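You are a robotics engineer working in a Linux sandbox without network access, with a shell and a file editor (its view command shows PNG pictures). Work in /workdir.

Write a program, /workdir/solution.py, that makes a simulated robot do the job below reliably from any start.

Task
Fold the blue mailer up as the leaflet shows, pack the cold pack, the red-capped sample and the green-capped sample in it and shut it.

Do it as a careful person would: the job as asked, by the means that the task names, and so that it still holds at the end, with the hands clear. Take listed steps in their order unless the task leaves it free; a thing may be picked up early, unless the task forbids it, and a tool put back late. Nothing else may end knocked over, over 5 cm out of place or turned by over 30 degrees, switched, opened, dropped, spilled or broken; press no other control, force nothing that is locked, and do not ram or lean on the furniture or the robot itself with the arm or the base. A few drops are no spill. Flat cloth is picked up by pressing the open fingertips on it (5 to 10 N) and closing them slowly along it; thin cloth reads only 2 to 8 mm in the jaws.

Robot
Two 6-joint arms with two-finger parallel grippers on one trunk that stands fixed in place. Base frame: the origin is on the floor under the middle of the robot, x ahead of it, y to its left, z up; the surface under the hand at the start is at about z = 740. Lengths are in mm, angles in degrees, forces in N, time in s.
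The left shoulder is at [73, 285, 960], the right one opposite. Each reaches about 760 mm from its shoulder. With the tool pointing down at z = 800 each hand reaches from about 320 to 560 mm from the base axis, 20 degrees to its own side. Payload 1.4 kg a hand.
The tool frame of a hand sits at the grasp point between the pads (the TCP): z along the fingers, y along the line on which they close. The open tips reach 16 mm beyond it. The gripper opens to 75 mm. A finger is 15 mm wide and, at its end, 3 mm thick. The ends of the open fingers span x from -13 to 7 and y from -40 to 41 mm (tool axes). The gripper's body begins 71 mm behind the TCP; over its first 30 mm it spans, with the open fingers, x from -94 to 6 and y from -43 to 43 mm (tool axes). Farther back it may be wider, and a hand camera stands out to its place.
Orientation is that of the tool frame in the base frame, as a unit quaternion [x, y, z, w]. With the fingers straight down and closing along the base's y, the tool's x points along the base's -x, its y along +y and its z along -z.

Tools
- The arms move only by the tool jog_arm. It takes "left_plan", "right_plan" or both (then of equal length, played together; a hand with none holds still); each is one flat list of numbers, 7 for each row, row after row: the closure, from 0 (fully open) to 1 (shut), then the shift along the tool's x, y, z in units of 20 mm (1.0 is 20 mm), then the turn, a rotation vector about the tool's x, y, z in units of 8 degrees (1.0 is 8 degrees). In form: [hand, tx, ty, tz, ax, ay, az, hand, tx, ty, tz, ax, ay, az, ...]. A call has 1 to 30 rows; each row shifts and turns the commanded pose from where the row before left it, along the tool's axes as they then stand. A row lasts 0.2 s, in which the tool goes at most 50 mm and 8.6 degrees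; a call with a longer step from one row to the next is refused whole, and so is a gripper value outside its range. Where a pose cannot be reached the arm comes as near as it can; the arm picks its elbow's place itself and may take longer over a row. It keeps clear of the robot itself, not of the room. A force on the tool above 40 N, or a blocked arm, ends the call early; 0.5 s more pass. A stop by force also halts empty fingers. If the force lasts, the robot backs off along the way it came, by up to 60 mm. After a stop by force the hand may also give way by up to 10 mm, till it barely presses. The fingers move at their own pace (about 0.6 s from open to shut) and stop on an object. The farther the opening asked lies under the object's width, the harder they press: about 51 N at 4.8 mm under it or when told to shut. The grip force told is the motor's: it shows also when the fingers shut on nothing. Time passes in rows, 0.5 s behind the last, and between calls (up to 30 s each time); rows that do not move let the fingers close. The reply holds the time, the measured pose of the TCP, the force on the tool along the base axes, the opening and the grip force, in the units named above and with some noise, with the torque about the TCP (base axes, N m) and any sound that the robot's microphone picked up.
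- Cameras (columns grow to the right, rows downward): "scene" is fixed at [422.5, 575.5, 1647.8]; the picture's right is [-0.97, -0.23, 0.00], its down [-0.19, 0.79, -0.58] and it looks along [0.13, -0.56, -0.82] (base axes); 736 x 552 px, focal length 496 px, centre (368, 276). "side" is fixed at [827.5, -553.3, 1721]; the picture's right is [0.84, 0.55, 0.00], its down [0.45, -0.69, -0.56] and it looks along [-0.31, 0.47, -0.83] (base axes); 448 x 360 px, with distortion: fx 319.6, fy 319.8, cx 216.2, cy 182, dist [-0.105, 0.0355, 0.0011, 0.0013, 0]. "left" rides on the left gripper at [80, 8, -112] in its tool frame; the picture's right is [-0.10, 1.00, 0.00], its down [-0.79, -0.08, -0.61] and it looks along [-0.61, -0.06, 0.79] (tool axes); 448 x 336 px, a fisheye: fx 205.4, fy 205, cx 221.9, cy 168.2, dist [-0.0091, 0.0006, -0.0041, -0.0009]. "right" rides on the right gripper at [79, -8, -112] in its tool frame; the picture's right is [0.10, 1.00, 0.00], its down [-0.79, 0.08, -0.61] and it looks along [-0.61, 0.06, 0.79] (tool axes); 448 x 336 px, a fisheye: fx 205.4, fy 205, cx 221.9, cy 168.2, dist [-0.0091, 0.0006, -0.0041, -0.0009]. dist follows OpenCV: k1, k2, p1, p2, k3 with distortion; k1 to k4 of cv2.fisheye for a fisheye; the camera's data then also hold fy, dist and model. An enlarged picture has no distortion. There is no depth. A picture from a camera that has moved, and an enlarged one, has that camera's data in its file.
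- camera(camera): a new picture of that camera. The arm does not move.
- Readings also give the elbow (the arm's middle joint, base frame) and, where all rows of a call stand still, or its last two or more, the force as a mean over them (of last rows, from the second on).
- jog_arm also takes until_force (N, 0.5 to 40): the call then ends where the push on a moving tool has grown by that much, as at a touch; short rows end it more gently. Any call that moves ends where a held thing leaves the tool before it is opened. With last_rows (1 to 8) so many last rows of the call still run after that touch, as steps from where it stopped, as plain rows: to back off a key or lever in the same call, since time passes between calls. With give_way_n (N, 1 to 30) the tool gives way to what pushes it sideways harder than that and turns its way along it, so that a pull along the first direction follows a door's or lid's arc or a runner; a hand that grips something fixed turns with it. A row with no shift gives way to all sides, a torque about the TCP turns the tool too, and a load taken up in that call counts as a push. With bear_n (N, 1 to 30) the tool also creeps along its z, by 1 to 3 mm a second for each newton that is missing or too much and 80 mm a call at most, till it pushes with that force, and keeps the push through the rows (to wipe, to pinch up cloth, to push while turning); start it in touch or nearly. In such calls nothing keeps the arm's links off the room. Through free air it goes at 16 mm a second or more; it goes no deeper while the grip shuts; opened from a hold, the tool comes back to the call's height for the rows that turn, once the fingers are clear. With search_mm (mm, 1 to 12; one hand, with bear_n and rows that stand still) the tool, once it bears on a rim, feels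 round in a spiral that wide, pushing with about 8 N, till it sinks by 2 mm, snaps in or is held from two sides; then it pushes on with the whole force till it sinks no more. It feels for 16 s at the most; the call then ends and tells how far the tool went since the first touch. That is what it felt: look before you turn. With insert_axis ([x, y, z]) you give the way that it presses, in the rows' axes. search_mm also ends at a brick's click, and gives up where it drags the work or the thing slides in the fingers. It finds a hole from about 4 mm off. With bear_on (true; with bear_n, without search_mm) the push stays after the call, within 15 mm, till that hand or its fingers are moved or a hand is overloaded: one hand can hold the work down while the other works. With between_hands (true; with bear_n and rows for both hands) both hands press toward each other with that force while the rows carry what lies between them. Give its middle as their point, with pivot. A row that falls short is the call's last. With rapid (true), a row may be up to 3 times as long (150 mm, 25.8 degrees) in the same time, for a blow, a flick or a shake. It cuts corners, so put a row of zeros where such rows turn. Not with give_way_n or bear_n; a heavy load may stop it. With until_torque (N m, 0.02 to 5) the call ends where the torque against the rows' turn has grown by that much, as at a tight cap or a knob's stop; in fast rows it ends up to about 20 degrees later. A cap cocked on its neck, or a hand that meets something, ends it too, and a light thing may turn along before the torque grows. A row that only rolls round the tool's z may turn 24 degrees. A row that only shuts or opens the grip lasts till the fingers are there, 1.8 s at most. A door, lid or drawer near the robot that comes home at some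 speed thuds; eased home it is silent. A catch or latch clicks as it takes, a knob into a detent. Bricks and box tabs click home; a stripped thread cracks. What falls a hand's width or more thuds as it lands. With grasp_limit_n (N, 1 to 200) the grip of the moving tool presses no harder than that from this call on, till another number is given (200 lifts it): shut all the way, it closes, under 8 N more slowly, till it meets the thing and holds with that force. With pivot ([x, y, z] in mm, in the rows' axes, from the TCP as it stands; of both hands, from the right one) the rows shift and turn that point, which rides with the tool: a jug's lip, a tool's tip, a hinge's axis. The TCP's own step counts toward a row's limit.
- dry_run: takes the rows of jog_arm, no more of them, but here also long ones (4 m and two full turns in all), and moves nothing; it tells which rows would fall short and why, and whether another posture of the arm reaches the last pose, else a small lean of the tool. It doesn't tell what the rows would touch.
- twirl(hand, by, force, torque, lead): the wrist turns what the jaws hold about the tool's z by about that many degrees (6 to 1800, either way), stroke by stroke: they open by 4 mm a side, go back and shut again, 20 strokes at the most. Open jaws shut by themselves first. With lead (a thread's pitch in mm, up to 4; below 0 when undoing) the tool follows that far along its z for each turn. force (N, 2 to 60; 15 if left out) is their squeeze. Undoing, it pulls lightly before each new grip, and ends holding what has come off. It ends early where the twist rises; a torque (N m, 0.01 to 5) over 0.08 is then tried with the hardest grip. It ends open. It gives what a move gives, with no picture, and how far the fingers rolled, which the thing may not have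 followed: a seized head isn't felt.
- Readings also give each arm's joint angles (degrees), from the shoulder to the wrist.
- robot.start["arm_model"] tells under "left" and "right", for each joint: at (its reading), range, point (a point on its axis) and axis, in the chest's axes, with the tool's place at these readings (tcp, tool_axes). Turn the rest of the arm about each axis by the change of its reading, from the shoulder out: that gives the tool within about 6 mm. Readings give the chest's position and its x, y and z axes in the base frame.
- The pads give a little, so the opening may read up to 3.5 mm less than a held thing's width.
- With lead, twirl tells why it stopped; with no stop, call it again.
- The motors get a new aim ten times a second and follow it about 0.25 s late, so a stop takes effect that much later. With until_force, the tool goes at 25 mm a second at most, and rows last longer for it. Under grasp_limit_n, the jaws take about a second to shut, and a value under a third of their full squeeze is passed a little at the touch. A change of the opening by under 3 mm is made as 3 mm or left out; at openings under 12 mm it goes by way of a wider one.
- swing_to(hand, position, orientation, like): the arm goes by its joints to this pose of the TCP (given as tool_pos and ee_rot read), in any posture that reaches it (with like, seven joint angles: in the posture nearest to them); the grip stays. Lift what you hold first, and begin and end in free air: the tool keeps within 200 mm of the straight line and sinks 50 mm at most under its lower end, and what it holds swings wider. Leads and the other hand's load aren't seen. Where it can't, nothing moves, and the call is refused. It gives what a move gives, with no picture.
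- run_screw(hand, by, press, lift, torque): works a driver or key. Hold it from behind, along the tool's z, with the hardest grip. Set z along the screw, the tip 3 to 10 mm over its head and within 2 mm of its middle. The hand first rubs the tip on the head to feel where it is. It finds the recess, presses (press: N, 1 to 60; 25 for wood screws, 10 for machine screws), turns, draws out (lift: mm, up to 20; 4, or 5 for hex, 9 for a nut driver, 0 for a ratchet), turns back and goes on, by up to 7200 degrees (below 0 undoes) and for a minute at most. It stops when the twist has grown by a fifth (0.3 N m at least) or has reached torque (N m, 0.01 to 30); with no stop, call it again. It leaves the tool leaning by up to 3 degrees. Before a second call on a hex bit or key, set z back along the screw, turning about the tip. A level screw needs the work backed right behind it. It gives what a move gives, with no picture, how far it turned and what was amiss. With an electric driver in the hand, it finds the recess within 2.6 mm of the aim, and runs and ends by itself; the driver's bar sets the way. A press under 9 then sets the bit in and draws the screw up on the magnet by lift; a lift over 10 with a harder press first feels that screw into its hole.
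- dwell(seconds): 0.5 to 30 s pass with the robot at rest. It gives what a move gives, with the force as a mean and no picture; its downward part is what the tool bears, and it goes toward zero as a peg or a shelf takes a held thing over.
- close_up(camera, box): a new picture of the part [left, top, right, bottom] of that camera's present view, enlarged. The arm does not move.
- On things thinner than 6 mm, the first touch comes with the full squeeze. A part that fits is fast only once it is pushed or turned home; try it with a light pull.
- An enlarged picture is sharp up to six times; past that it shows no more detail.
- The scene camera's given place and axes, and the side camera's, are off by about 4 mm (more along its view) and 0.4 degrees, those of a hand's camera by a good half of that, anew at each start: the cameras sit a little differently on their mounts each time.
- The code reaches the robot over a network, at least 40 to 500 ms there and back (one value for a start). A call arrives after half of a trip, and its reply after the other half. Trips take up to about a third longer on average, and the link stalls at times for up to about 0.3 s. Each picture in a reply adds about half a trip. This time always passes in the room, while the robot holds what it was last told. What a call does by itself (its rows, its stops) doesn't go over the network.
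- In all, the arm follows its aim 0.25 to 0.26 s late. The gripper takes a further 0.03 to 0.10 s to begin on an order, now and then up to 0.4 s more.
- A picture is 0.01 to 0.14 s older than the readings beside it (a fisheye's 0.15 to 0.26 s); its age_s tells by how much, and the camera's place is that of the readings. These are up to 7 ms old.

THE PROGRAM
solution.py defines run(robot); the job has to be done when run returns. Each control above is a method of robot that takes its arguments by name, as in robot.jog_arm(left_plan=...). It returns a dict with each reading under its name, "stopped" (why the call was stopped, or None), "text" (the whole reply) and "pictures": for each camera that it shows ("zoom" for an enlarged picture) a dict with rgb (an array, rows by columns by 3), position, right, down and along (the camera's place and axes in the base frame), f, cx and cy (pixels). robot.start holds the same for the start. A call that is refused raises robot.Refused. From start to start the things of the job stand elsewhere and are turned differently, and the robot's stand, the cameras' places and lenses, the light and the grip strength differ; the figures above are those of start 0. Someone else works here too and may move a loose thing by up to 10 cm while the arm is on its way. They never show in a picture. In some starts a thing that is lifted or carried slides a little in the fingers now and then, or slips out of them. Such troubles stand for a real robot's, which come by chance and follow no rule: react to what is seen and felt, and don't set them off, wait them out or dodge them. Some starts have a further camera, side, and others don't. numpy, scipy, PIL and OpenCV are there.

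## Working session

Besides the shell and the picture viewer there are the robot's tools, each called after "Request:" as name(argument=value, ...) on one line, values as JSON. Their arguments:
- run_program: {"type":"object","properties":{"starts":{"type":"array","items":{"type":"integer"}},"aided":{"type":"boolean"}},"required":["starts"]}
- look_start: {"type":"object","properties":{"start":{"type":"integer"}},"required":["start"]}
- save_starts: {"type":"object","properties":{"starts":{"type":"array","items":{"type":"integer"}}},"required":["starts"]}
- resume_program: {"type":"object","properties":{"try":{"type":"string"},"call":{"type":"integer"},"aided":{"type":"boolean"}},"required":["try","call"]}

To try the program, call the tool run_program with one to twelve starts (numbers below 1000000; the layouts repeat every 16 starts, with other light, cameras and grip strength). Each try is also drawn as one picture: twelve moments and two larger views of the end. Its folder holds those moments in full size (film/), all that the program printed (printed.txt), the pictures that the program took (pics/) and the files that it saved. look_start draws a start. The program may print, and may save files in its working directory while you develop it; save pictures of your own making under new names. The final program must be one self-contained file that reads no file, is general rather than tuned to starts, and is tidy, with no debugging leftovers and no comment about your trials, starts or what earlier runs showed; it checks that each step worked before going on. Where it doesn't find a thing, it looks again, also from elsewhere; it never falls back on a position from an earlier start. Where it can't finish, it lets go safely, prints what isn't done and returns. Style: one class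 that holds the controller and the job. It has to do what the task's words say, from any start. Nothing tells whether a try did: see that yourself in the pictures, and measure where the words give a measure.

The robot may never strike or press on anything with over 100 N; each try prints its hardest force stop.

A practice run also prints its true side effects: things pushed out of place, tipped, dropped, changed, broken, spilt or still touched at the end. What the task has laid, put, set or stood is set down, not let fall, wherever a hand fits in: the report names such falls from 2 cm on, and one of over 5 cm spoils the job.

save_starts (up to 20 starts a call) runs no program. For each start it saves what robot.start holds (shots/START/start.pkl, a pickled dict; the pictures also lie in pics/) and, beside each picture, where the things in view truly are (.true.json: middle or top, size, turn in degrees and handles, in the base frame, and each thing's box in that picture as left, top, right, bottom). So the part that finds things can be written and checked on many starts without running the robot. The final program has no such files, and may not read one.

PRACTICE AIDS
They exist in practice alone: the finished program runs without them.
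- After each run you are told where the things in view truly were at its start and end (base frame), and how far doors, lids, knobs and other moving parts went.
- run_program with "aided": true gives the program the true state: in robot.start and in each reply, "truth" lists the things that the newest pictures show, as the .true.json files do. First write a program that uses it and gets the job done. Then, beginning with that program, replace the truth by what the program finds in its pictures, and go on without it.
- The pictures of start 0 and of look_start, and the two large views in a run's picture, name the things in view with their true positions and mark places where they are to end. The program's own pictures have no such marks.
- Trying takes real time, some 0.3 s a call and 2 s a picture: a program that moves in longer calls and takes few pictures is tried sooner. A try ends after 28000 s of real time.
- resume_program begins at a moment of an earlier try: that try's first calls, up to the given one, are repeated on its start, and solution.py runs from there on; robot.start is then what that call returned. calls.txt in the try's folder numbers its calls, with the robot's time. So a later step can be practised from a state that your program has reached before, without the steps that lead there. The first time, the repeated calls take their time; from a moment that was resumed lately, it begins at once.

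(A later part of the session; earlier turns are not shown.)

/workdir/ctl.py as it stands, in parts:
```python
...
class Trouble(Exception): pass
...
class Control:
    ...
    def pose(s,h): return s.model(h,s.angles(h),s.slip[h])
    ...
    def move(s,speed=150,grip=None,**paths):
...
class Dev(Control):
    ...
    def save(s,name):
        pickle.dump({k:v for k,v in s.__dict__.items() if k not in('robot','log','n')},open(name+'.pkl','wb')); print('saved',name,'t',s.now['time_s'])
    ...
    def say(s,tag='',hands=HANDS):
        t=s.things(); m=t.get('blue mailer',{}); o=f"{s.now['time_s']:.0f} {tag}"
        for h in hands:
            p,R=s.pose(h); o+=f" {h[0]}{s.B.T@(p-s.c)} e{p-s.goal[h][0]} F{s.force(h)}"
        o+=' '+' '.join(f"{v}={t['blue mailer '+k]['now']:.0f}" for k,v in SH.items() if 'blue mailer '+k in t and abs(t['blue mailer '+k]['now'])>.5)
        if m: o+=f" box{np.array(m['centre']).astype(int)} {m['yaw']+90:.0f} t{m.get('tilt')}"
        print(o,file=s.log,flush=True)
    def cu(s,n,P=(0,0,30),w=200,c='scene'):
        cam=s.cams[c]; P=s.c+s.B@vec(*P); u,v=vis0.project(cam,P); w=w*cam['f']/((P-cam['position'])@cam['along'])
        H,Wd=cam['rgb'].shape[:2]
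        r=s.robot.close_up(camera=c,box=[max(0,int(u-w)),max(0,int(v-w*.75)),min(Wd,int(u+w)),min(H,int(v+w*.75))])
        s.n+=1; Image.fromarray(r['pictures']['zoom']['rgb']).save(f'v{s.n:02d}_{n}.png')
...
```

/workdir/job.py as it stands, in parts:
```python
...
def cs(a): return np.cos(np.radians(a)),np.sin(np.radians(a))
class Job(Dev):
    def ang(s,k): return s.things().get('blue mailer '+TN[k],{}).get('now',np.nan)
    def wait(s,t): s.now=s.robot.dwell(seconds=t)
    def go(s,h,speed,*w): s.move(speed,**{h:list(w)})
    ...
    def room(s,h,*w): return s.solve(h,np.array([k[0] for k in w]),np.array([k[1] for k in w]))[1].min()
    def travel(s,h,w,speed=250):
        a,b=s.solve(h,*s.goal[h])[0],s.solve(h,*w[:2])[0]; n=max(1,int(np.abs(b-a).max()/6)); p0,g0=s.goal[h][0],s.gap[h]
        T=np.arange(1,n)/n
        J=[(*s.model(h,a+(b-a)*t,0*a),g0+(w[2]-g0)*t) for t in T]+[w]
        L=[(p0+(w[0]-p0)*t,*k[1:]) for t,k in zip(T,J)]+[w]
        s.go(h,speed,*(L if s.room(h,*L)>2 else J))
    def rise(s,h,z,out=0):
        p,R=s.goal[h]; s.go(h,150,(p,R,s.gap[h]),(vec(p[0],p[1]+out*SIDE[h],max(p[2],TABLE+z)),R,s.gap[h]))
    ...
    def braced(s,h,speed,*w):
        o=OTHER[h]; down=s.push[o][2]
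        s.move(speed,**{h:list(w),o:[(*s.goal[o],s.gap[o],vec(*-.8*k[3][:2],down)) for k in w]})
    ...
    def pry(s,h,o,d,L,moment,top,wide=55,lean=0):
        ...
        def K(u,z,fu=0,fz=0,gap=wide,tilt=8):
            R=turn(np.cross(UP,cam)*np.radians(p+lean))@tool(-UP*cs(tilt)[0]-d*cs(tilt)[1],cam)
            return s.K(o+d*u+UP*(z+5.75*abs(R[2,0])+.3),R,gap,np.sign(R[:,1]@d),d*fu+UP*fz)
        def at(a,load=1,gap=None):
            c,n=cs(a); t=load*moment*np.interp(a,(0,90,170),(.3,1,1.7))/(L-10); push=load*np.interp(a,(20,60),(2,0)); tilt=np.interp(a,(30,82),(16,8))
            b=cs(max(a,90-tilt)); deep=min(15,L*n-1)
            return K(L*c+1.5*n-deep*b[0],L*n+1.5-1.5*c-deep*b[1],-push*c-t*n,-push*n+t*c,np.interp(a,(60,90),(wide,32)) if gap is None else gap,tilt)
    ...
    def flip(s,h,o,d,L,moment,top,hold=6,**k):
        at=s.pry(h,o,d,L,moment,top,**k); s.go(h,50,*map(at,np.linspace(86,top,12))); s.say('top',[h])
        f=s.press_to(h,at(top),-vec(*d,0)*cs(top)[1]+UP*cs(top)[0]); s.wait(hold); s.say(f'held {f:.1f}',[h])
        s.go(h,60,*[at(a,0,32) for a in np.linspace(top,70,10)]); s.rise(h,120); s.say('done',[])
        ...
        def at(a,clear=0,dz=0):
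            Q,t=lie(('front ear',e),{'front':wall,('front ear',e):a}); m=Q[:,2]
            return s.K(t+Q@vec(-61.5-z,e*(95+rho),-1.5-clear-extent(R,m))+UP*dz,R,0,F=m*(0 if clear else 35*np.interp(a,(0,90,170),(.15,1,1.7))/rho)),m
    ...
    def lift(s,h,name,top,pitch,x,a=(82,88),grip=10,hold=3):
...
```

```bash
cd /workdir; cat core.py; cat ctl.py
```

```text
import cv2
import numpy as np
from scipy.optimize import least_squares
from scipy.spatial.transform import Rotation

HANDS = ("left", "right")
SIDE = {"left": 1, "right": -1}
TABLE = 740.0


def vec(*a):
    return np.array(a, float)


def turn(v):
    """Rotation matrix of a rotation vector in radians."""
    return cv2.Rodrigues(np.asarray(v, float))[0]


def log_turn(R):
    return Rotation.from_matrix(R).as_rotvec()


def about(axis, degrees):
    """Rotation (or a stack of them) about a coordinate axis."""
    a = np.radians(degrees)
    c, s = np.cos(a), np.sin(a)
    i, j = (axis + 1) % 3, (axis + 2) % 3
    R = np.zeros(np.shape(a) + (3, 3))
    R[..., axis, axis] = 1
    R[..., i, i] = R[..., j, j] = c
    R[..., j, i], R[..., i, j] = s, -s
    return R


def rx(a):
    return about(0, a)


def ry(a):
    return about(1, a)


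def rz(a):
    return about(2, a)


def apply(R, v):
    return (R @ np.asarray(v, float)[..., None])[..., 0]


DOWN = np.diag([-1.0, 1.0, -1.0])

# Arm: joint axes and links with the upper arm upright and the forearm and the tool pointing ahead.
AXES = (2, 1, 1, 1, 2, 0)
LINKS = vec([20, 0, 41], [0, 0, 264], [245, 0, 60], [74, 0, 0], [35.3, 0, 0], [131, 0, -44])
FLANGE = vec([0, 0, 1], [0, 1, 0], [-1, 0, 0])
LOW, HIGH = vec(-148, -88, -88, -88, -88, -118), vec(148, 118, 85, 88, 88, 118)


def forward(hand, q, joints=False):
    """Nominal tool pose at the joint angles q (degrees; may be a stack)."""
    p, R, places = vec(60, 300 * SIDE[hand], 919), np.eye(3), []
    for i in range(6):
        R = R @ about(AXES[i], q[..., i])
        p = p + R @ LINKS[i]
        places.append(p)
    return (p, R @ FLANGE, places) if joints else (p, R @ FLANGE)


def inverse(hand, p, R):
    """Nominal joint angles of a tool pose (may be a stack), and by how many degrees they keep within reach."""
    w = p - apply(R, (44, 0, 166.3)) - (60, 300 * SIDE[hand], 960)
    yaw = np.degrees(np.arctan2(w[..., 1], w[..., 0]))
    M = rz(-yaw) @ R @ FLANGE.T
    pitch = np.arctan2(-M[..., 2, 0], M[..., 0, 0])
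    pitch = np.where(pitch < -2, pitch + 2 * np.pi, pitch)
    sway = np.degrees(np.arcsin(np.clip(M[..., 1, 0], -1, 1)))
    roll = np.degrees(np.arctan2(-M[..., 1, 2], M[..., 1, 1]))
    out, up = np.hypot(w[..., 0], w[..., 1]) - 20 - 74 * np.cos(pitch), w[..., 2] + 74 * np.sin(pitch)
    fore = np.hypot(245, 60)
    c = (out ** 2 + up ** 2 - 264 ** 2 - fore ** 2) / (2 * 264 * fore)
    bend = np.arccos(np.clip(c, -1, 1))
    shoulder = np.degrees(np.arctan2(out, up) - np.arctan2(fore * np.sin(bend), 264 + fore * np.cos(bend)))
    elbow = np.degrees(bend - np.arctan2(245, 60))
    q = np.stack([yaw, shoulder, elbow, np.degrees(pitch) - shoulder - elbow, sway, roll], -1)
    room = np.minimum(np.minimum(q - LOW, HIGH - q).min(-1), np.where(c < 1, np.degrees(bend) - 12, -12 - 500 * (c - 1)))
    return q, room


GAIN = vec(80, 80, 80, 10, 10, 10) * 1000 * np.pi / 180


def levers(hand, q, point):
    """Torque at each joint (N mm) for each newton along x, y, z at a point of the tool."""
    p, R, places, axes = vec(60, 300 * SIDE[hand], 919), np.eye(3), [], []
    for i in range(6):
        R = R @ about(AXES[i], q[..., i])
        places.append(p + 0 * R[..., 0])
        axes.append(R[..., AXES[i]])
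        p = p + R @ LINKS[i]
    p = p + apply(R @ FLANGE, point)
    return np.stack([np.cross(a, p - o) for a, o in zip(axes, places)], -2)


def side_tool(s, rise, yaw=0, roll=0, pitch=0):
    """A tool that comes from side s at this rise; yaw swings it away from the robot, roll turns its back down, pitch points it ahead."""
    return rz(-s * yaw) @ ry(-pitch) @ rx(-s * (90 - rise)) @ rz(s * roll) @ DOWN


def extent(R, n):
    """How far the shut fingertips stand out from their middle along n."""
    return 5.75 * abs(R[:, 0] @ n) + 2 * abs(R[:, 1] @ n)


UP = vec(0, 0, 1)
# The blank: each panel's parent, its crease (a point and the axis) and its outline, as it lies flat.
PANELS = {"floor": (None, None, None, [(-61.5, -98.3), (61.5, -98.3), (61.5, 98.3), (-61.5, 98.3)]),
          "front": ("floor", (-61.5, 0), (0, 1), [(-61.5, 95.6), (-134.4, 95.6), (-134.4, 11), (-126.6, 7.8), (-123.4, 0), (-126.6, -7.8), (-134.4, -11), (-134.4, -95.6), (-61.5, -95.6)]),
          "back": ("floor", (61.5, 0), (0, -1), [(61.5, -95.6), (134.5, -95.6), (134.5, 95.6), (61.5, 95.6)]),
          "lid": ("back", (134.5, 0), (0, -1), [(134.5, -88), (255.5, -88), (255.5, 88), (134.5, 88)]),
          "tuck": ("lid", (255.5, 0), (0, -1), [(255.5, -83.6), (300, -83.6), (316, -77), (322.4, -61), (322.4, 61), (316, 77), (300, 83.6), (255.5, 83.6)])}
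for _s in (1, -1):
    for _name, _parent, _y, _edge in (
            ("front ear", "front", 95, [(-65, 95), (-69, 152.4), (-116, 152.4), (-130.4, 127.6), (-132.8, 95)]),
            ("back ear", "back", 95, [(132.8, 95), (130.4, 127.6), (116, 152.4), (69, 152.4), (65, 95)]),
            ("wing", "lid", 88, [(248.8, 88), (226.8, 152.4), (189.6, 152.4), (167, 135.6), (151, 119.6), (142, 105.6), (138.4, 88)]),
            ("outer", "floor", 98.3, [(62.8, 98.3), (62.8, 171.3), (-62.8, 171.3), (-62.8, 98.3)]),
            ("top", ("outer", _s), 171.3, [(60, 171.3), (60, 178), (-60, 178), (-60, 171.3)]),
            ("inner", ("top", _s), 178, [(59, 178), (56, 250), (-56, 250), (-59, 178)])):
        PANELS[_name, _s] = (_parent, (0, _y * _s), (_s, 0), [(x, y * _s) for x, y in _edge[::_s]])


def lie(panel, folds):
    """Rotation and shift that take a panel's middle plane from the flat blank to its place in the box frame."""
    parent, point, axis, _ = PANELS[panel]
    if parent is None:
        return np.eye(3), vec(0, 0, 1.5)
    R, t = lie(parent, folds)
    Q, o = turn(vec(*axis, 0) * np.radians(folds.get(panel, 0))), vec(*point, 0)
    return R @ Q, t + R @ (o - Q @ o)
from core import *
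import vis0, pickle, os, sys
from PIL import Image
np.set_printoptions(precision=1, suppress=True, linewidth=200)
TIP = vec(0, 0, 16)
class Trouble(Exception): pass
def frame(cam): return np.array([cam['right'],cam['down'],cam['along']]).T
def tool(z,x=(-1,0,0),y=None):
    z=vec(*z);z/=np.linalg.norm(z)
    if y is not None: x=np.cross(y,z)
    x=vec(*x);x=x-z*(x@z);x/=np.linalg.norm(x)
    return np.array([x,np.cross(z,x),z]).T
def sag(hand,q):
    p,R,pl=forward(hand,q,True)
    g=np.zeros(q.shape); c=p+apply(R,(-40,0,-90)); yaw=rz(q[...,0])
    ax=yaw[...,:,1]
    g[...,3]=np.sum(np.cross(c-pl[2],(0,0,-1))*ax,-1)/150
    g[...,4]=np.sum(np.cross(c-pl[3],(0,0,-1))*(yaw@ry(q[...,1:4].sum(-1)))[...,:,2],-1)/150
    return g
class Control:
    def __init__(s,robot):
        s.robot=robot; s.now=robot.start
        s.cal={h:np.zeros(22) for h in HANDS}
        s.friction={h:vec(.22,.9,.55,.5,.5,.45) for h in HANDS}; s.bias={h:np.zeros(6) for h in HANDS}
        s.want={};s.slip={};s.aim={};s.gap={};s.goal={};s.push={}
        if 'left_tool_pos' in s.now:
          for h in HANDS: s.resync(h); s.gap[h]=75.
    def reading(s,h): return vec(*s.now[h+'_tool_pos']),Rotation.from_quat(s.now[h+'_ee_rot']).as_matrix()
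    def angles(s,h): return inverse(h,*s.reading(h))[0]
    def resync(s,h):
        s.push[h]=np.zeros(3); s.aim[h]=s.reading(h); s.want[h]=s.angles(h); s.slip[h]=np.zeros(6); s.goal[h]=s.model(h,s.want[h],s.slip[h])
    def model(s,h,q,slip,x=None):
        x=s.cal[h] if x is None else x
        p,R=forward(h,q+x[:6]+x[18]*sag(h,q)-slip*x[[19,20,20,21,21,21]]); Q=turn(np.radians(x[9:12])); o=vec(400,0,TABLE)
        R=Q@R
        return apply(Q,p-o)+o+x[6:9]+apply(R,TIP),R
    def pose(s,h): return s.model(h,s.angles(h),s.slip[h])
    def solve(s,h,p,R):
        x=s.cal[h]; Q=turn(np.radians(x[9:12])); o=vec(400,0,TABLE)
        q,_=inverse(h,apply(Q.T,p-apply(R,TIP)-o-x[6:9])+o,Q.T@R)
        q=q-x[:6]-x[18]*sag(h,q)
        return q,np.minimum(_+8,inverse(h,*forward(h,q))[1])
    def swing(s,h,p,R):
        q,room=s.solve(h,p,R); a,B=forward(h,q)
        s.now=s.robot.swing_to(hand=h,position=a.tolist(),orientation=Rotation.from_matrix(B).as_quat().tolist())
        s.push[h]=np.zeros(3); s.aim[h]=(a,B); s.want[h]=q; s.slip[h]=np.clip((q-s.angles(h))/s.friction[h],-1,1); s.goal[h]=(p,R)
    def move(s,speed=150,grip=None,**paths):
        "paths: per hand a list of (tip, R, gap)"
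        dense={h:[] for h in paths}; last={h:(*s.goal[h],s.gap[h],s.push[h]) for h in paths}
        paths={h:[k if len(k)>3 else (*k,np.zeros(3)) for k in v] for h,v in paths.items()}
        for k in range(max(map(len,paths.values()))):
            nxt={h:v[min(k,len(v)-1)] for h,v in paths.items()}
            w={h:log_turn(last[h][1].T@nxt[h][1]) for h in paths}
            n=max(1,*(int(np.ceil(max(np.linalg.norm(nxt[h][0]-last[h][0])/(speed*.2),np.linalg.norm(nxt[h][3]-last[h][3])/2.5,np.degrees(np.linalg.norm(w[h]))/min(6,speed/8))-1e-6)) for h in paths))
            for h in paths:
                a,b=last[h],nxt[h]
                dense[h]+=[(a[0]+(b[0]-a[0])*t,a[1]@turn(w[h]*t),a[2]+(b[2]-a[2])*t,a[3]+(b[3]-a[3])*t) for t in np.arange(1,n+1)/n]
            last=nxt
        plans={};states={}
        for h,v in dense.items():
            q,room=s.solve(h,np.array([k[0] for k in v]),np.array([k[1] for k in v]))
            if room.min()<1: raise Trouble(f'{h} hand out of reach {room.min():.0f} {v[room.argmin()][0]} {q[room.argmin()]}')
            q=q+apply(levers(h,q,TIP),np.array([k[3] for k in v]))/GAIN
            want,slip,(p,R)=s.want[h],s.slip[h],s.aim[h]; plans[h]=[]; states[h]=[]
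            for qk,k in zip(q,v):
                slip=np.clip(slip+(qk-want)/.15,-1,1); want=qk
                a,B=forward(h,np.clip(qk+slip*(s.friction[h]+s.cal[h][[19,20,20,21,21,21]])+s.bias[h],LOW,HIGH))
                d=R.T@(a-p); w=log_turn(R.T@B)
                d*=min(1,49/(np.linalg.norm(d)+1e-9)); w*=min(1,np.radians(8.5)/(np.linalg.norm(w)+1e-9))
                plans[h].append([1-k[2]/75,*(d/20),*(np.degrees(w)/8)]); p,R=p+R@d,R@turn(w)
                states[h].append((want,slip,(p,R),k))
        s.audit(states)
        n=len(plans[h]); size=int(np.ceil(n/np.ceil(n/30)))
        for i in range(0,n,size):
            s.now=s.robot.jog_arm(**{h+'_plan':[float(x) for r in v[i:i+size] for x in r] for h,v in plans.items()},**({'grasp_limit_n':grip} if grip else {}))
            s.heard()
            for h in plans:
                s.want[h],s.slip[h],s.aim[h],k=states[h][min(i+size,n)-1]; s.goal[h]=k[:2]; s.gap[h]=k[2]; s.push[h]=k[3]
            if s.now['stopped']:
                for h in plans: s.resync(h)
                raise Trouble('stopped: '+str(s.now['stopped']))
    def fit_arm(s,h,q,slip,pos,Rc,mp,mR):
        def res(x):
            p,R=s.model(h,q,slip,x); Rt=Rc@(turn(np.radians(x[15:18]))@mR).T; pt=pos+apply(Rt,TIP-mp-x[12:15])
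            return np.r_[((pt-p)/.6).ravel(),(np.degrees(log_turn(Rt@R.transpose(0,2,1)))/.15).ravel(),(x-x0)/sd]
        x0=np.r_[np.zeros(18),.6,.18,.05,.08]; sd=np.r_[[3]*6,[6]*3,[1]*3,[4]*3,[.3]*3,.4,.06,.04,.04]
        r=least_squares(res,x0,loss='soft_l1',f_scale=2); s.cal[h]=r.x
        return r.fun[:len(q)*3].reshape(-1,3).std(0)*.6
SH={'right front ear':'rfe','left front ear':'lfe','right back ear':'rbe','left back ear':'lbe','front wall':'F','back wall':'B','left outer wall':'lo','right outer wall':'ro','left wall top':'lt','right wall top':'rt','left inner wall':'li','right inner wall':'ri','lid':'lid','tuck flap':'tuck','left lid wing':'lw','right lid wing':'rw'}
class Dev(Control):
    def __init__(s,robot,load=None):
        super().__init__(robot); s.n=0; s.log=open('log.txt','w')
        s.cams=dict(robot.start['pictures'])
        if load: s.__dict__.update(pickle.load(open(load,'rb')))
        else: s.box()
    def save(s,name):
        pickle.dump({k:v for k,v in s.__dict__.items() if k not in('robot','log','n')},open(name+'.pkl','wb')); print('saved',name,'t',s.now['time_s'])
    folds={}
    def heard(s):
        for l in s.now['text'].split('\n'):
            if l.strip() and not l.startswith(('time_s','left_','right_','chest','left joints allow','right joints allow','truth')): print('  >>',s.now['time_s'],l[:250],file=s.log,flush=True)
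    def audit(s,states):
        import geo
        real=cmd=(999,''); n=len(next(iter(states.values())))
        for i in sorted({*range(0,n,3),n-1}):
            st={h:states[h][i][2:] if h in states else (s.aim[h],(*s.goal[h],s.gap[h])) for h in HANDS}
            real=min(real,geo.between(*[geo.cloud(h,*k[:3],s.solve(h,*k[:2])[0]) for h,(a,k) in st.items()]))
            cmd=min(cmd,geo.between(*[geo.cloud(h,a[0]+a[1]@TIP,a[1],k[2],inverse(h,*a)[0]) for h,(a,k) in st.items()]))
        if min(real,cmd)[0]<40: print(f'  hands {real[0]:.0f} {real[1]} cmd {cmd[0]:.0f} {cmd[1]}',file=s.log,flush=True)
        if real[0]<2: raise Trouble('hands would meet '+real[1])
    def things(s): return {x['name']:x for x in s.now.get('truth',[])}
    def box(s):
        m=s.things().get('blue mailer')
        if m: s.c=vec(m['centre'][0],m['centre'][1],740); s.B=rz(m['yaw']+90)
    def K(s,p,R,gap=0,finger=0,F=(0,0,0)):
        R=s.B@R; return s.c+s.B@vec(*p)-R[:,1]*finger*gap/2,R,gap,s.B@vec(*F)
    def force(s,h):
        q=s.angles(h); w=1/(s.friction[h]*GAIN); return np.linalg.lstsq(levers(h,q,TIP)*w[:,None],(inverse(h,*s.aim[h])[0]-q)*GAIN*w,rcond=None)[0]
    def say(s,tag='',hands=HANDS):
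        t=s.things(); m=t.get('blue mailer',{}); o=f"{s.now['time_s']:.0f} {tag}"
        for h in hands:
            p,R=s.pose(h); o+=f" {h[0]}{s.B.T@(p-s.c)} e{p-s.goal[h][0]} F{s.force(h)}"
        o+=' '+' '.join(f"{v}={t['blue mailer '+k]['now']:.0f}" for k,v in SH.items() if 'blue mailer '+k in t and abs(t['blue mailer '+k]['now'])>.5)
        if m: o+=f" box{np.array(m['centre']).astype(int)} {m['yaw']+90:.0f} t{m.get('tilt')}"
        print(o,file=s.log,flush=True)
    def cu(s,n,P=(0,0,30),w=200,c='scene'):
        cam=s.cams[c]; P=s.c+s.B@vec(*P); u,v=vis0.project(cam,P); w=w*cam['f']/((P-cam['position'])@cam['along'])
        H,Wd=cam['rgb'].shape[:2]
        r=s.robot.close_up(camera=c,box=[max(0,int(u-w)),max(0,int(v-w*.75)),min(Wd,int(u+w)),min(H,int(v+w*.75))])
        s.n+=1; Image.fromarray(r['pictures']['zoom']['rgb']).save(f'v{s.n:02d}_{n}.png')
    def snap(s,n,c):
        r=s.robot.camera(camera=c); s.n+=1; Image.fromarray(r['pictures'][c]['rgb']).save(f'v{s.n:02d}_{n}.png')
    def oldcal(s,run):
        st,log=pickle.load(open(f'/workdir/runs/{run}.pkl','rb'))
        for h in HANDS:
            D=[]
            for e in log:
                if 'fit' not in e or e['h']!=h: continue
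                r=e['r'];p=np.array(r[h+'_tool_pos']);R=Rotation.from_quat(r[h+'_ee_rot']).as_matrix()
                q=inverse(h,p,R)[0]; qc=inverse(h,*e['cmd'])[0]; c=e['pic']
                D.append((q,np.clip((qc-q)/s.friction[h],-1,1),e['fit'][0],e['fit'][1],R.T@(c['position']-p),R.T@frame(c)))
            q,sl,pos,Rc,mp,mR=map(np.array,zip(*D))
            print(h,s.fit_arm(h,q,sl,pos,Rc,mp.mean(0),Rotation.from_matrix(mR).mean().as_matrix()),s.cal[h].round(2).tolist(),file=s.log)
            s.resync(h)
```

```bash
cd /workdir; cat job.py; cat solution.py; cat last.sh; cat vis0.py; cat geo.py
```

```text
from ctl import *
OTHER={'left':'right','right':'left'}
TN={'front':'front wall','back':'back wall','lid':'lid','tuck':'tuck flap'}
for _s,_n in((1,'left'),(-1,'right')):
    for a,b in(('front ear','front ear'),('back ear','back ear'),('wing','lid wing'),('outer','outer wall'),('top','wall top'),('inner','inner wall')): TN[a,_s]=_n+' '+b
def cs(a): return np.cos(np.radians(a)),np.sin(np.radians(a))
class Job(Dev):
    def ang(s,k): return s.things().get('blue mailer '+TN[k],{}).get('now',np.nan)
    def wait(s,t): s.now=s.robot.dwell(seconds=t)
    def go(s,h,speed,*w): s.move(speed,**{h:list(w)})
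    def tip(s,h,finger=0):
        p,R=s.pose(h); return s.B.T@(p+R[:,1]*finger*s.now[h+'_finger_gap']/2-s.c)
    def room(s,h,*w): return s.solve(h,np.array([k[0] for k in w]),np.array([k[1] for k in w]))[1].min()
    def travel(s,h,w,speed=250):
        a,b=s.solve(h,*s.goal[h])[0],s.solve(h,*w[:2])[0]; n=max(1,int(np.abs(b-a).max()/6)); p0,g0=s.goal[h][0],s.gap[h]
        T=np.arange(1,n)/n
        J=[(*s.model(h,a+(b-a)*t,0*a),g0+(w[2]-g0)*t) for t in T]+[w]
        L=[(p0+(w[0]-p0)*t,*k[1:]) for t,k in zip(T,J)]+[w]
        s.go(h,speed,*(L if s.room(h,*L)>2 else J))
    def rise(s,h,z,out=0):
        p,R=s.goal[h]; s.go(h,150,(p,R,s.gap[h]),(vec(p[0],p[1]+out*SIDE[h],max(p[2],TABLE+z)),R,s.gap[h]))
    def reaching(s,h,make,pitches=(0,8,16,24,32,40)):
        r=[s.room(h,*make(p)) for p in pitches]
        return make(pitches[next((i for i,v in enumerate(r) if v>12),int(np.argmax(r)))])
    def hold(s,h,x,y,force=18,rise=70,pitch=0,roll=0,against=(0,0),high=130):
        def make(p):
            R=side_tool(SIDE[h],rise,roll=roll,pitch=pitch+p); low=3+extent(R,UP)
            return [s.K((x,y,high),R),s.K((x,y,low+12),R),s.K((x,y,low),R),s.K((x,y,low),R,F=(*against,-force))]
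        w=s.reaching(h,make); s.travel(h,w[0]); s.go(h,150,w[1]); s.go(h,30,*w[2:])
    def braced(s,h,speed,*w):
        o=OTHER[h]; down=s.push[o][2]
        s.move(speed,**{h:list(w),o:[(*s.goal[o],s.gap[o],vec(*-.8*k[3][:2],down)) for k in w]})
    def park(s,h,z=170):
        s.rise(h,z); s.travel(h,(vec(330,300*SIDE[h],TABLE+190),DOWN,s.gap[h]))
    def press_to(s,h,w,m,n=3):
        "push on along m till the tip is there"
        m=s.B@m; p,R,gap,F=w
        for i in range(n):
            miss=(p-s.pose(h)[0])@m
            if abs(miss)<1: break
            J=levers(h,s.angles(h),TIP)@m; F=F+m*np.clip(miss/np.radians(J@(J/GAIN)),-2,2); s.go(h,60,(p,R,gap,F))
        return F@m
    def pry(s,h,o,d,L,moment,top,wide=55,lean=0):
        "o: point on the crease, d: the way the flap lies"
        o,d=vec(*o,0),vec(*d,0); cam=vec(-1,0,0) if d[1] else vec(0,SIDE[h],0)
        def K(u,z,fu=0,fz=0,gap=wide,tilt=8):
            R=turn(np.cross(UP,cam)*np.radians(p+lean))@tool(-UP*cs(tilt)[0]-d*cs(tilt)[1],cam)
            return s.K(o+d*u+UP*(z+5.75*abs(R[2,0])+.3),R,gap,np.sign(R[:,1]@d),d*fu+UP*fz)
        def at(a,load=1,gap=None):
            c,n=cs(a); t=load*moment*np.interp(a,(0,90,170),(.3,1,1.7))/(L-10); push=load*np.interp(a,(20,60),(2,0)); tilt=np.interp(a,(30,82),(16,8))
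            b=cs(max(a,90-tilt)); deep=min(15,L*n-1)
            return K(L*c+1.5*n-deep*b[0],L*n+1.5-1.5*c-deep*b[1],-push*c-t*n,-push*n+t*c,np.interp(a,(60,90),(wide,32)) if gap is None else gap,tilt)
        for p in (0,8,16,24,32):
            if s.room(h,K(L+10,90),*map(at,(10,45,90,top)))>12: break
        s.travel(h,K(L+10,110)); miss=lambda:(s.pose(h)[0]-s.goal[h][0])@s.B@d
        for N in (7,8,9,7):
            s.go(h,150,K(L+8,12)); s.go(h,30,K(L+6,0),K(L+6,0,0,-3)); s.braced(h,20,K(L,0,-4,-3),K(L,0,-N-2,-3))
            rho=L+miss(); s.say('in',[h]); arc=lambda a,N=N:K(rho*cs(a)[0],rho*cs(a)[1],-N*cs(a)[0],-N*cs(a)[1])
            s.braced(h,20,*map(arc,range(0,28,3))); s.say('27',[h])
            if miss()>-6: break
            s.braced(h,60,K(L-5,45),K(L+8,45))
        else: raise Trouble('flap did not lift')
        s.braced(h,25,*map(arc,range(30,55,3))); s.say('54',[h])
        s.braced(h,60,arc(54,0),K(rho*cs(54)[0]+10,rho*cs(54)[1]+8),K(L+10,L*.7),K(L+10,12,tilt=16)); s.say('rest',[])
        s.go(h,35,*map(at,range(12,83,5))); s.say('82',[h])
        return at
    def flip(s,h,o,d,L,moment,top,hold=6,**k):
        at=s.pry(h,o,d,L,moment,top,**k); s.go(h,50,*map(at,np.linspace(86,top,12))); s.say('top',[h])
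        f=s.press_to(h,at(top),-vec(*d,0)*cs(top)[1]+UP*cs(top)[0]); s.wait(hold); s.say(f'held {f:.1f}',[h])
        s.go(h,60,*[at(a,0,32) for a in np.linspace(top,70,10)]); s.rise(h,120); s.say('done',[])
    def ear(s,h,top=160,wall=84,hold=6,z=38,rho=44):
        e=SIDE[h]; R=side_tool(e,90,roll=40,pitch=8)
        def at(a,clear=0,dz=0):
            Q,t=lie(('front ear',e),{'front':wall,('front ear',e):a}); m=Q[:,2]
            return s.K(t+Q@vec(-61.5-z,e*(95+rho),-1.5-clear-extent(R,m))+UP*dz,R,0,F=m*(0 if clear else 35*np.interp(a,(0,90,170),(.15,1,1.7))/rho)),m
        s.travel(h,at(0,16,80)[0]); s.go(h,100,at(0,16)[0]); s.go(h,50,*[at(a)[0] for a in np.linspace(0,top,20)]); s.say('top',[h])
        f=s.press_to(h,*at(top)); s.wait(hold); s.say(f'held {f:.1f}',[h]); s.cu('ear')
        s.go(h,60,*[at(a,2)[0] for a in np.linspace(top,70,10)]); s.rise(h,120); s.say('done',[])
    def strip(s,h):
        e=SIDE[h]; at=s.pry(h,(0,e*175),(0,e),75,40,82); w=at(82,1,0); s.move(40,15,**{h:[w]}); s.wait(.5); s.say(f"pinched {s.now[h+'_finger_gap']}",[h])
        pitch=np.degrees(np.arcsin((s.B.T@w[1])[0,2]))
        def on(al,phi,gap=0,out=0):
            Q,t=lie(('inner',e),{('outer',e):al,('top',e):(phi-al)/2,('inner',e):(phi-al)/2})
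            return s.K(t+Q@vec(0,e*(235+out),0),side_tool(e,phi,pitch=pitch),gap)
        s.go(h,50,*[on(al,np.interp(al,(0,40,80),(82,62,62))) for al in range(5,81,5)]); s.say('up',[h]); s.wait(3); s.cu('strip')
        s.go(h,60,on(65,58),on(50,54)); s.go(h,60,on(50,54,30),on(50,54,30,40)); s.say('done',[])
    def lift(s,h,name,top,pitch,x,a=(82,88),grip=10,hold=3):
        "raise a wall by its pinched ear"
        e=SIDE[h]; ear=name+' ear',e; p0=np.degrees(np.arcsin((s.B.T@s.goal[h][1])[0,2])); M=100
        def on(t,gap=0,load=1):
            k=t/top; Q,o=lie(ear,{name:t,ear:a[0]+(a[1]-a[0])*k}); p=p0+(pitch-p0)*k; n=e*-Q[:,2]; z=vec(cs(p)[1],0,-cs(p)[0]); z-=n*(z@n)
            R=tool(z,y=n*e*e); R=tool(z,y=n*np.sign(n[1])); P=o+Q@vec(x,e*143,0)
            r=(P-vec(np.sign(x)*61.5,P[1],1.5)); T=np.cross((0,-np.sign(x),0),r)/(r@r)
            return s.K(P+R[:,2]*6,R,gap,F=load*T*M*np.interp(t,(0,90),(.15,1)))
        s.go(h,40,on(0,30,0)); s.move(40,grip,**{h:[on(0,0,0)]}); s.wait(.6); s.say(f"pinched {s.now[h+'_finger_gap']} {s.now[h+'_finger_force']}",[h])
        for t0,t1 in((0,top/3),(top/3,top*2/3),(top*2/3,top)):
            s.go(h,30,*map(on,np.linspace(t0,t1,6))); s.say(f'{t1:.0f}',[h])
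        s.wait(hold); return on
import sys; sys.path.insert(0,'/workdir')
from job import *
def run(robot):
    s=Job(robot); s.oldcal('005_start6'); K=s.K
    try:
        s.travel('left',K((-60,260,150),DOWN,75))
        s.hold('right',-40,-45,18); s.save('s0')
        s.pry('left',(-82,95),(0,1),57.4,35,82); s.save('s1')
        on=s.lift('left','front',75,0,-98,a=(82,75)); s.cu('up'); s.go('left',40,on(60),on(48,0,0)); s.move(60,200,left=[on(48,30,0)]); s.wait(.5); s.rise('left',130); s.say('done',[]); s.cu('done'); s.save('s2')
    except Trouble as e: print(e)
#!/bin/bash
r=$(ls -d /workdir/runs/[0-9]*_start*/ | tail -1); echo $r; grep -v '^left \[\|^right \[' $r/log.txt | sed 's/\[ */[/g; s/  */ /g'
if [ -n "$1" ]; then python3 /workdir/mont.py $1 1.5 $r/v*.png; fi
/workdir/calls.sh
from kin import *
import cv2
from scipy.ndimage import map_coordinates
def project(cam,P,pos=None,Rc=None):
    pos=cam['position'] if pos is None else pos
    Rc=np.array([cam['right'],cam['down'],cam['along']]).T if Rc is None else Rc
    v=(P-pos)@Rc
    if cam.get('model')=='fisheye':
        r=np.hypot(v[...,0],v[...,1])+1e-9; t=np.arctan2(r,v[...,2]); k=cam['dist']; t2=t*t
        s=t*(1+t2*(k[0]+t2*(k[1]+t2*(k[2]+t2*k[3]))))/r; x,y=v[...,0]*s,v[...,1]*s
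    else:
        z=np.maximum(v[...,2],1); x,y=v[...,0]/z,v[...,1]/z
        if cam.get('model')=='radial':
            k=cam['dist']; r=x*x+y*y; s=1+r*(k[0]+r*(k[1]+r*k[4]))
            x,y=x*s+2*k[2]*x*y+k[3]*(r+2*x*x),y*s+k[2]*(r+2*y*y)+2*k[3]*x*y
    return np.stack([cam['cx']+cam['f']*x-.5,cam['cy']+cam.get('fy',cam['f'])*y-.5],-1)
HALF=[(-134.4,11),(-134.4,95.6),None,(-132.8,96),(-130.4,127.6),(-116,152.4),(-69,152.4),None,(-62.8,155),(-62.8,172),None,(-59.2,173),(-56,250),(-44,250),None,(-21,250),(21,250),None,(44,250),(56,250),(59.2,173),None,(62.8,172),(62.8,155),None,(69,152.4),(116,152.4),(130.4,127.6),(131.5,112),None,(142,105.6),(151,119.6),(167,135.6),(189.6,152.4),(226.8,152.4),(248.8,88),None,(257,83.6),(300,83.6),None,(322.4,61),(322.4,0)]
def outline(step=5):
    P=[];N=[]
    for a,b in zip(HALF,HALF[1:]):
        if a is None or b is None: continue
        a=A(*a);b=A(*b);L=np.linalg.norm(b-a);t=(b-a)/L;n=max(1,int(L/step))
        for u in (np.arange(n)+.5)/n:
            for s in(1,-1):
                P.append([*( (a+(b-a)*u)*[1,s]),0]);N.append([-t[1],t[0]*s,0])
    return np.array(P),np.array(N)
OP,ON=outline()
def fit_flat(cam,c,B,widths=(30,30,22,14,8,4,3,3),dbg=None):
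    "camera pose in the box frame"
    im=cv2.GaussianBlur(cam['rgb'].astype('f4'),(0,0),.6); lr=np.log(im+6)
    blue=lr[...,2]-lr[...,0]; red=im[...,0]
    Rc=np.array([cam['right'],cam['down'],cam['along']]).T; u,_,v=np.linalg.svd(Rc); Rc=B.T@u@v; pos=B.T@(cam['position']-c)
    p0,R0=pos.copy(),Rc.copy()
    for w in widths:
        P=OP.copy(); P[:,2]=np.where(((pos-P)*ON).sum(1)>0,0,3)
        uv=project(cam,P,pos,Rc); T=np.cross(ON,[0,0,1]); t=project(cam,P+T,pos,Rc)-uv; n=t[:,::-1]*[1,-1]; n/=np.linalg.norm(n,axis=1)[:,None]
        n*=np.sign(((project(cam,P+ON,pos,Rc)-uv)*n).sum(1))[:,None]
        s=np.arange(-w-6,w+6.1,.5); S=uv[:,None]+s[None,:,None]*n[:,None]
        smp=lambda I:cv2.remap(I,S[...,0].astype('f4'),S[...,1].astype('f4'),cv2.INTER_LINEAR)
        b=smp(blue); r=smp(red); k=np.arange(12,len(s)-12)
        good=(b[:,k-10]>.3)&(b[:,k+6]<.1)&(r[:,k+6]>2*r[:,k-10])
        g=(r[:,k+1]-r[:,k-1])*good/(r[:,k+6]+10)*(1-.3*np.abs(s[k])/w); i=g.argmax(1); ok=g.max(1)>.08
        j=k[i]; a=np.arange(len(j)); win=j[:,None]+np.arange(-4,5); d=np.maximum(r[a[:,None],win+1]-r[a[:,None],win-1],0)+1e-6
        off=(d*s[win]).sum(1)/d.sum(1)
        tgt=uv+off[:,None]*n
        for it in range(4):
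            uv=project(cam,P,pos,Rc); e=((tgt-uv)*n).sum(1)
            J=np.stack([((project(cam,P,pos+dd[:3],rv(dd[3:]/200)@Rc)-uv)*n).sum(1)/.01 for dd in np.eye(6)*.01],1)
            wt=ok/(1+(e/(w/5))**2)**2; H=J.T@(J*wt[:,None]); d=np.linalg.solve(H+np.eye(6)*w*.02,J.T@(wt*e))
            pos=pos+d[:3]; Rc=rv(d[3:]/200)@Rc
    if dbg:
        o=cv2.resize(cam['rgb'][...,::-1],None,fx=2,fy=2)
        for p,k in zip(project(cam,P,pos,Rc),wt): cv2.circle(o,tuple(int(x) for x in p*2+1),1,(0,255,0) if k>.3 else (0,0,255),-1)
        cv2.imwrite(dbg,o)
    return pos,Rc,p0,R0,H,(wt>.3).sum(),np.sqrt((wt*e*e).sum()/wt.sum())
from core import *
from scipy.spatial import cKDTree
from functools import lru_cache
@lru_cache(None)
def hand_cloud(h,gap):
    P=[];N=[]
    def add(n,*p): P.append(p); N.append(n)
    for f in (1,-1):
        for z in (16,11,5,-2,-9,-16,-23,-29,-35,-40,-45,-52,-62):
            xb=np.interp(-z,(-16,35,45,52),(-5.5,-52,-70,-95)); t=np.interp(-z,(-16,13,55),(2,6,23))
            for x in np.linspace(xb,6,max(2,int((6-xb)/8))):
                for y in (0,t): add('tip' if z>0 else 'fing',x,f*(gap/2+y),z,0)
    for x in np.linspace(-94,6,11):
        for y in np.linspace(-43,43,10):
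            for z in (-62,-74,-86): add('body',x,y,z,0)
    for z in np.arange(-100,-170,-15): add('motor',-44,0,z,30)
    for x in np.arange(-20,75,8): add('stalk',x,8*SIDE[h],-114,6)
    add('cam',82,8*SIDE[h],-114,17)
    return np.array(P),np.array(N)
def cloud(h,p,R,gap,q):
    P,N=hand_cloud(h,round(gap/3)*3); W=np.c_[p+(P[:,:3]-(0,0,16))@R.T,P[:,3]]
    t,_,pl=forward(h,q,True); off=p-R[:,2]*16-t; A=[];M=[]
    for a,b,r,n in ((pl[0],pl[1],42,'upper'),(pl[1],pl[2],38,'fore'),(pl[2],pl[3],40,'wrist')):
        for u in np.linspace(0,1,10): A.append([*(a+(b-a)*u+off),r]); M.append(n)
    return np.r_[W,A],np.r_[N,M]
def between(a,b):
    (A,an),(B,bn)=a,b; D=np.linalg.norm(A[:,None,:3]-B[None,:,:3],axis=2)-A[:,None,3]-B[None,:,3]; i,j=np.unravel_index(D.argmin(),D.shape)
    return D[i,j],f'{an[i]}/{bn[j]}'
def to_panel(L,panel,folds):
    Q,t=lie(panel,folds); u=(L[:,:3]-t)@Q; V=np.array(PANELS[panel][3],float); E=np.roll(V,-1,0)-V
    w=u[:,None,:2]-V; k=np.clip((w*E).sum(2)/(E*E).sum(1),0,1); d=np.linalg.norm(w-k[...,None]*E,axis=2).min(1)
    inside=(((V[:,1]>u[:,1:2])!=(V[:,1]+E[:,1]>u[:,1:2]))&(u[:,:1]<V[:,0]+(u[:,1:2]-V[:,1])/(E[:,1]+1e-9)*E[:,0])).sum(1)%2==1
    return np.hypot(np.where(inside,0,d),np.maximum(abs(u[:,2])-1.5,0))-L[:,3]
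def near(a,c,B,folds,limit=6,tips=False):
    A,N=a; L=np.c_[(A[:,:3]-c)@B,A[:,3]]; keep=np.ones(len(N),bool) if tips else N!='tip'; L,N=L[keep],N[keep]; o={}
    z=L[:,2]-L[:,3]
    if z.min()<limit: o['table/'+N[z.argmin()]]=z.min()
    for k in PANELS:
        d=to_panel(L,k,folds)
        if d.min()<limit: o[(k if isinstance(k,str) else k[0]+'+-'[k[1]<0])+'/'+N[d.argmin()]]=d.min()
    return o
```

View /workdir/start0/pics/000_scene.png

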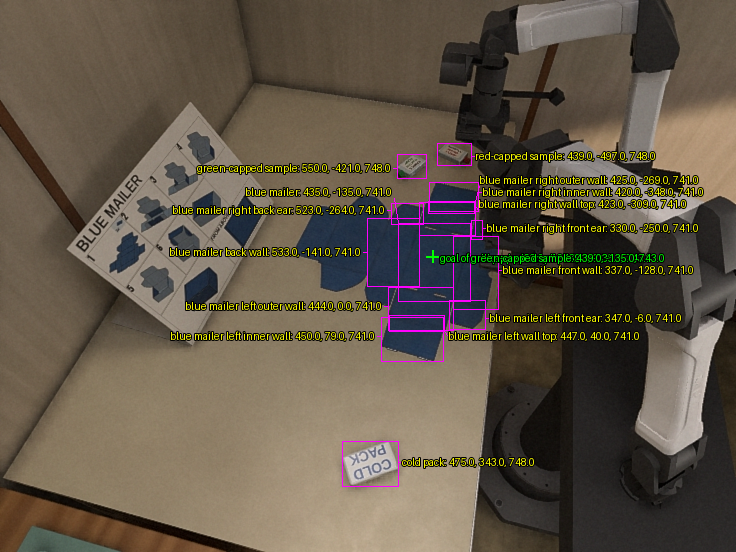

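```bash
cd /workdir; ls pics | head -30; ls runs | tail -50 | tr '\n' ' '; python3 -c "
import json
d=json.load(open('shots/6/pics/'+[f for f in __import__('os').listdir('shots/6/pics') if 'scene.true' in f][0]))
for x in (d if isinstance(d,list) else d.get('things',d)): print(json.dumps(x)[:420])
"; nproc; free -g | head -2; python3 -c "import mujoco" 
```

```text
002_start1 003_start1 004_start6 005_start0 005_start0.pkl 005_start6 005_start6.pkl 006_start6 007_start6 008_start6 009_start6 010_start6 011_start6 012_start6 013_start6 014_start6 015_start6 016_start6 017_start6 018_start6 019_start6 020_start6 021_start6 022_start6 023_start6 024_start6 025_start6 026_start6 027_start6 028_start6 029_start6 030_start6 031_start6 032_start6 033_start6 034_start6 035_start6 036_start6 037_start6 {"name": "blue mailer", "centre": [399.0, 61.0, 741.0], "size": [196.0, 123.0, 3.0], "yaw": -90.0, "tilt": 0, "foot_top_z": [740.0, 743.0], "box": [373, 235, 442, 304]}
{"name": "cold pack", "centre": [406.0, 515.0, 748.0], "size": [90.0, 52.0, 16.0], "yaw": 102.0, "tilt": 0, "foot_top_z": [740.0, 756.0], "box": [352, 435, 388, 494]}
{"name": "blue mailer inside", "top": [403.0, 61.0, 743.0], "size": [152.0, 96.0], "yaw": -90.0}
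{"name": "red-capped sample", "centre": [334.0, -288.0, 748.0], "size": [88.0, 46.0, 17.0], "yaw": -31.0, "tilt": 0, "foot_top_z": [740.0, 757.0], "box": [434, 168, 451, 178]}
{"name": "green-capped sample", "centre": [502.0, -273.0, 748.0], "size": [88.0, 46.0, 17.0], "yaw": -165.0, "tilt": 0, "foot_top_z": [740.0, 757.0], "box": [367, 167, 402, 182]}
{"name": "blue mailer left front ear", "centre": [302.0, 184.0, 741.0], "handles": [[306.0, 206.0, 741.0]], "moves": "turns", "axis": [1.0, 0.0, 0.0], "pivot": [300.0, 156.0, 741.0], "now": -0.0, "shut_open": [90.0, 0.0], "box": [433, 303, 470, 329]}
{"name": "blue mailer right front ear", "centre": [302.0, -62.0, 741.0], "handles": [[306.0, -83.0, 741.0]], "moves": "turns", "axis": [-1.0, 0.0, 0.0], "pivot": [300.0, -34.0, 741.0], "now": -0.0, "shut_open": [90.0, 0.0], "box": [443, 226, 473, 245]}
{"name": "blue mailer front wall", "centre": [301.0, 61.0, 741.0], "moves": "turns", "axis": [0.0, 1.0, 0.0], "pivot": [337.0, 61.0, 741.0], "now": 0.0, "shut_open": [90.0, 0.0], "box": [434, 242, 474, 308]}
{"name": "blue mailer left outer wall", "centre": [399.0, 196.0, 741.0], "moves": "turns", "axis": [1.0, 0.0, 0.0], "pivot": [399.0, 159.0, 741.0], "now": 0.0, "shut_open": [90.0, 0.0], "box": [366, 296, 434, 333]}
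{"name": "blue mailer left wall top", "centre": [399.0, 236.0, 741.0], "moves": "turns", "axis": [1.0, 0.0, 0.0], "pivot": [399.0, 232.0, 741.0], "now": 0.0, "shut_open": [90.0, 0.0], "box": [368, 324, 429, 334]}
{"name": "blue mailer right outer wall", "centre": [399.0, -74.0, 741.0], "moves": "turns", "axis": [-1.0, 0.0, 0.0], "pivot": [399.0, -37.0, 741.0], "now": 0.0, "shut_open": [90.0, 0.0], "box": [387, 215, 444, 241]}
{"name": "blue mailer right wall top", "centre": [399.0, -114.0, 741.0], "moves": "turns", "axis": [-1.0, 0.0, 0.0], "pivot": [399.0, -110.0, 741.0], "now": 0.0, "shut_open": [90.0, 0.0], "box": [393, 214, 443, 221]}
{"name": "blue mailer left inner wall", "centre": [399.0, 275.0, 741.0], "handles": [[399.0, 304.0, 741.0]], "moves": "turns", "axis": [1.0, 0.0, 0.0], "pivot": [399.0, 239.0, 741.0], "now": 0.0, "shut_open": [90.0, 0.0], "box": [363, 326, 429, 365]}
{"name": "blue mailer right inner wall", "centre": [399.0, -153.0, 741.0], "handles": [[399.0, -181.0, 741.0]], "moves": "turns", "axis": [-1.0, 0.0, 0.0], "pivot": [399.0, -117.0, 741.0], "now": 0.0, "shut_open": [90.0, 0.0], "box": [393, 196, 444, 219]}
{"name": "blue mailer left back ear", "centre": [496.0, 184.0, 741.0], "handles": [[492.0, 206.0, 741.0]], "moves": "turns", "axis": [1.0, 0.0, 0.0], "pivot": [498.0, 156.0, 741.0], "now": 0.0, "shut_open": [90.0, 0.0], "box": [337, 291, 372, 316]}
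{"name": "blue mailer back wall", "centre": [497.0, 61.0, 741.0], "moves": "turns", "axis": [0.0, -1.0, 0.0], "pivot": [460.0, 61.0, 741.0], "now": -0.0, "shut_open": [90.0, 0.0], "box": [338, 232, 387, 296]}
2
               total        used        free      shared  buff/cache   available
Mem:               3           0           3           0           0           3
```

```bash
cd /workdir; python3 -c "import mujoco; print(mujoco.__version__)" 2>&1 | tail -1; cat calls.sh; cat runs/037_start6/log.txt | cut -c1-250; ls runs/037_start6; ls -la --time-style=full-iso runs/03[4-7]_start6/log.txt
```

```text
3.10.0
#!/bin/bash
r=$(ls -d /workdir/runs/[0-9]*_start*/ | tail -1); grep saved $r/printed.txt | while read a n t v; do echo -n "$n:$(awk -v v=$v '$2==v{k=$1} END{print k}' $r/calls.txt) "; done; echo
left [0.3 0.4 0.4] [0.38, 1.14, 0.57, 0.72, 0.3, 0.06, 8.33, -2.31, 6.92, 0.11, -1.53, -0.65, 5.01, 2.45, -6.24, 0.12, -0.06, -0.03, 0.6, 0.15, 0.05, 0.08]
right [0.6 0.5 0.4] [1.35, 0.55, -0.27, -2.05, -3.23, -1.35, -4.11, 1.44, 2.55, -0.08, -0.35, -0.68, 2.08, -0.74, -5.08, 0.06, -0.19, -0.0, 0.4, 0.15, 0.04, 0.09]
14 in l[-83.  122.4   4. ] e[-1.  -2.8 -0.1] F[ 0.2 -9.1 -3.4]  box[399  61 741] 0 t0
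18 27 l[-82.9 117.3  25.8] e[-0.9  0.9 -3.1] F[-0.1 -5.4  0.8] lfe=7 box[399  61 741] 0 t0
20 54 l[-79.8  85.3  43.8] e[  2.2 -14.6  -4.5] F[0.  0.8 2.3] lfe=4 box[399  61 741] 0 t0
23 rest lfe=4 box[399  61 741] 0 t0
28 82 l[-81.8  79.6  45.3] e[ 0.2 -3.9 -0.9] F[-0.3  0.5  0. ] lfe=4 box[399  61 741] 0 t0
33 pinched 0.0 1.5 l[-100.2  101.6   42. ] e[-2.2  0.8 -1.1] F[0.5 0.8 0.9] lfe=4 box[399  61 741] 0 t0
35 25 l[-70.5 101.3  53.1] e[ 4.  -1.4 -0.7] F[0.1 0.5 2.6] lfe=4 box[399  61 741] 0 t0
37 50 l[-43.2 103.7  52.4] e[ 5.8 -1.  -1.2] F[0.1 1.2 2.8] lfe=4 box[399  61 741] 0 t0
39 75 l[-17.8 106.   41. ] e[ 8.2 -1.  -1.8] F[-0.1  0.3 -0.7] lfe=4 box[399  61 741] 0 t0
48 done lfe=4 box[399  61 741] 0 t0
calls.txt
film
film.png
log.txt
pics
printed.txt
s0.pkl
s1.pkl
s2.pkl
solution.py
v01_up.png
v02_done.png
-rw-r--r-- 1 agent agent 1366 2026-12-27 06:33:18.822041816 +0000 runs/034_start6/log.txt
-rw-r--r-- 1 agent agent  491 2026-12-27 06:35:15.266046727 +0000 runs/035_start6/log.txt
-rw-r--r-- 1 agent agent 2225 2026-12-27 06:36:52.006050808 +0000 runs/036_start6/log.txt
-rw-r--r-- 1 agent agent 1121 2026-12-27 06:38:49.402055759 +0000 runs/037_start6/log.txt
```

```bash
cd /workdir; python3 - <<'E'
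s=open('job.py').read()
a=s.index("        def at(a,load=1,gap=None):"); b=s.index("    def flip(")
s=s[:a]+'''        def at(a,load=1,gap=None):
            c,n=cs(a); t=load*moment*np.interp(a,(0,90,170),(.3,1,1.7))/(L-10); push=load*np.interp(a,(20,60),(2,0)); tilt=np.interp(a,(35,82),(30,8))
            b=cs(max(a,90-tilt)); deep=min(15,L*n)
            return K(L*c+1.5*n-deep*b[0],L*n+1.5-1.5*c-deep*b[1],-push*c-t*n,-push*n+t*c,np.interp(a,(60,90),(wide,32)) if gap is None else gap,tilt)
        for p in (0,8,16,24,32):
            if s.room(h,K(L+10,90),*map(at,(10,45,90,top)))>12: break
        s.travel(h,K(L+10,110)); miss=lambda:(s.pose(h)[0]-s.goal[h][0])@s.B@d
        for N in (7,8,6,7):
            s.go(h,150,K(L+8,12)); s.go(h,30,K(L+6,0),K(L+6,0,0,-3)); s.braced(h,20,K(L,0,-4,-3),K(L,0,-N-2,-3))
            rho=L+miss(); s.say('in',[h]); arc=lambda a,N=N:K(rho*cs(a)[0],rho*cs(a)[1],-N*cs(a)[0],-N*cs(a)[1])
            s.braced(h,35,*map(arc,(0,7,14,21,28,35))); s.say('35',[h])
            s.braced(h,60,arc(35,0),K(L+8,L*.6),K(L+10,10,tilt=30)); s.say('rest',[])
            s.braced(h,30,K(L+8,0,tilt=30),K(L+8,0,0,-2,tilt=30),K(L-7,0,-2,-2,tilt=30)); s.say('under',[h])
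            s.braced(h,35,*map(at,range(12,83,7))); s.say('82',[h])
            if s.ang(name)+(s.ang(('top',name[1])) if name[0]=='inner' else 0)>40: return at
            s.go(h,100,K(0,L+10),K(L+8,L))
        raise Trouble('flap did not lift')
'''+s[b:]
s=s.replace("def pry(s,h,o,d,L,","def pry(s,h,name,o,d,L,").replace("def flip(s,h,o,d,L,","def flip(s,h,name,o,d,L,").replace("s.pry(h,o,d,L,","s.pry(h,name,o,d,L,").replace("s.pry(h,(0,e*175)","s.pry(h,('inner',e),(0,e*175)")
open('job.py','w').write(s)
E
cat > solution.py <<'E'
import sys; sys.path.insert(0,'/workdir')
from job import *
def run(robot):
    s=Job(robot,load='/workdir/runs/037_start6/s0.pkl'); K=s.K
    try:
        s.pry('left',('front ear',1),(-82,95),(0,1),57.4,35,82); s.save('s1')
        on=s.lift('left','front',75,0,-98,a=(82,75)); s.cu('up'); s.go('left',40,on(60),on(48,0,0)); s.move(60,200,left=[on(48,30,0)]); s.wait(.5); s.rise('left',130); s.say('done',[]); s.cu('done'); s.save('s2')
    except Trouble as e: print(e)
E
```

```text
(no output)
```

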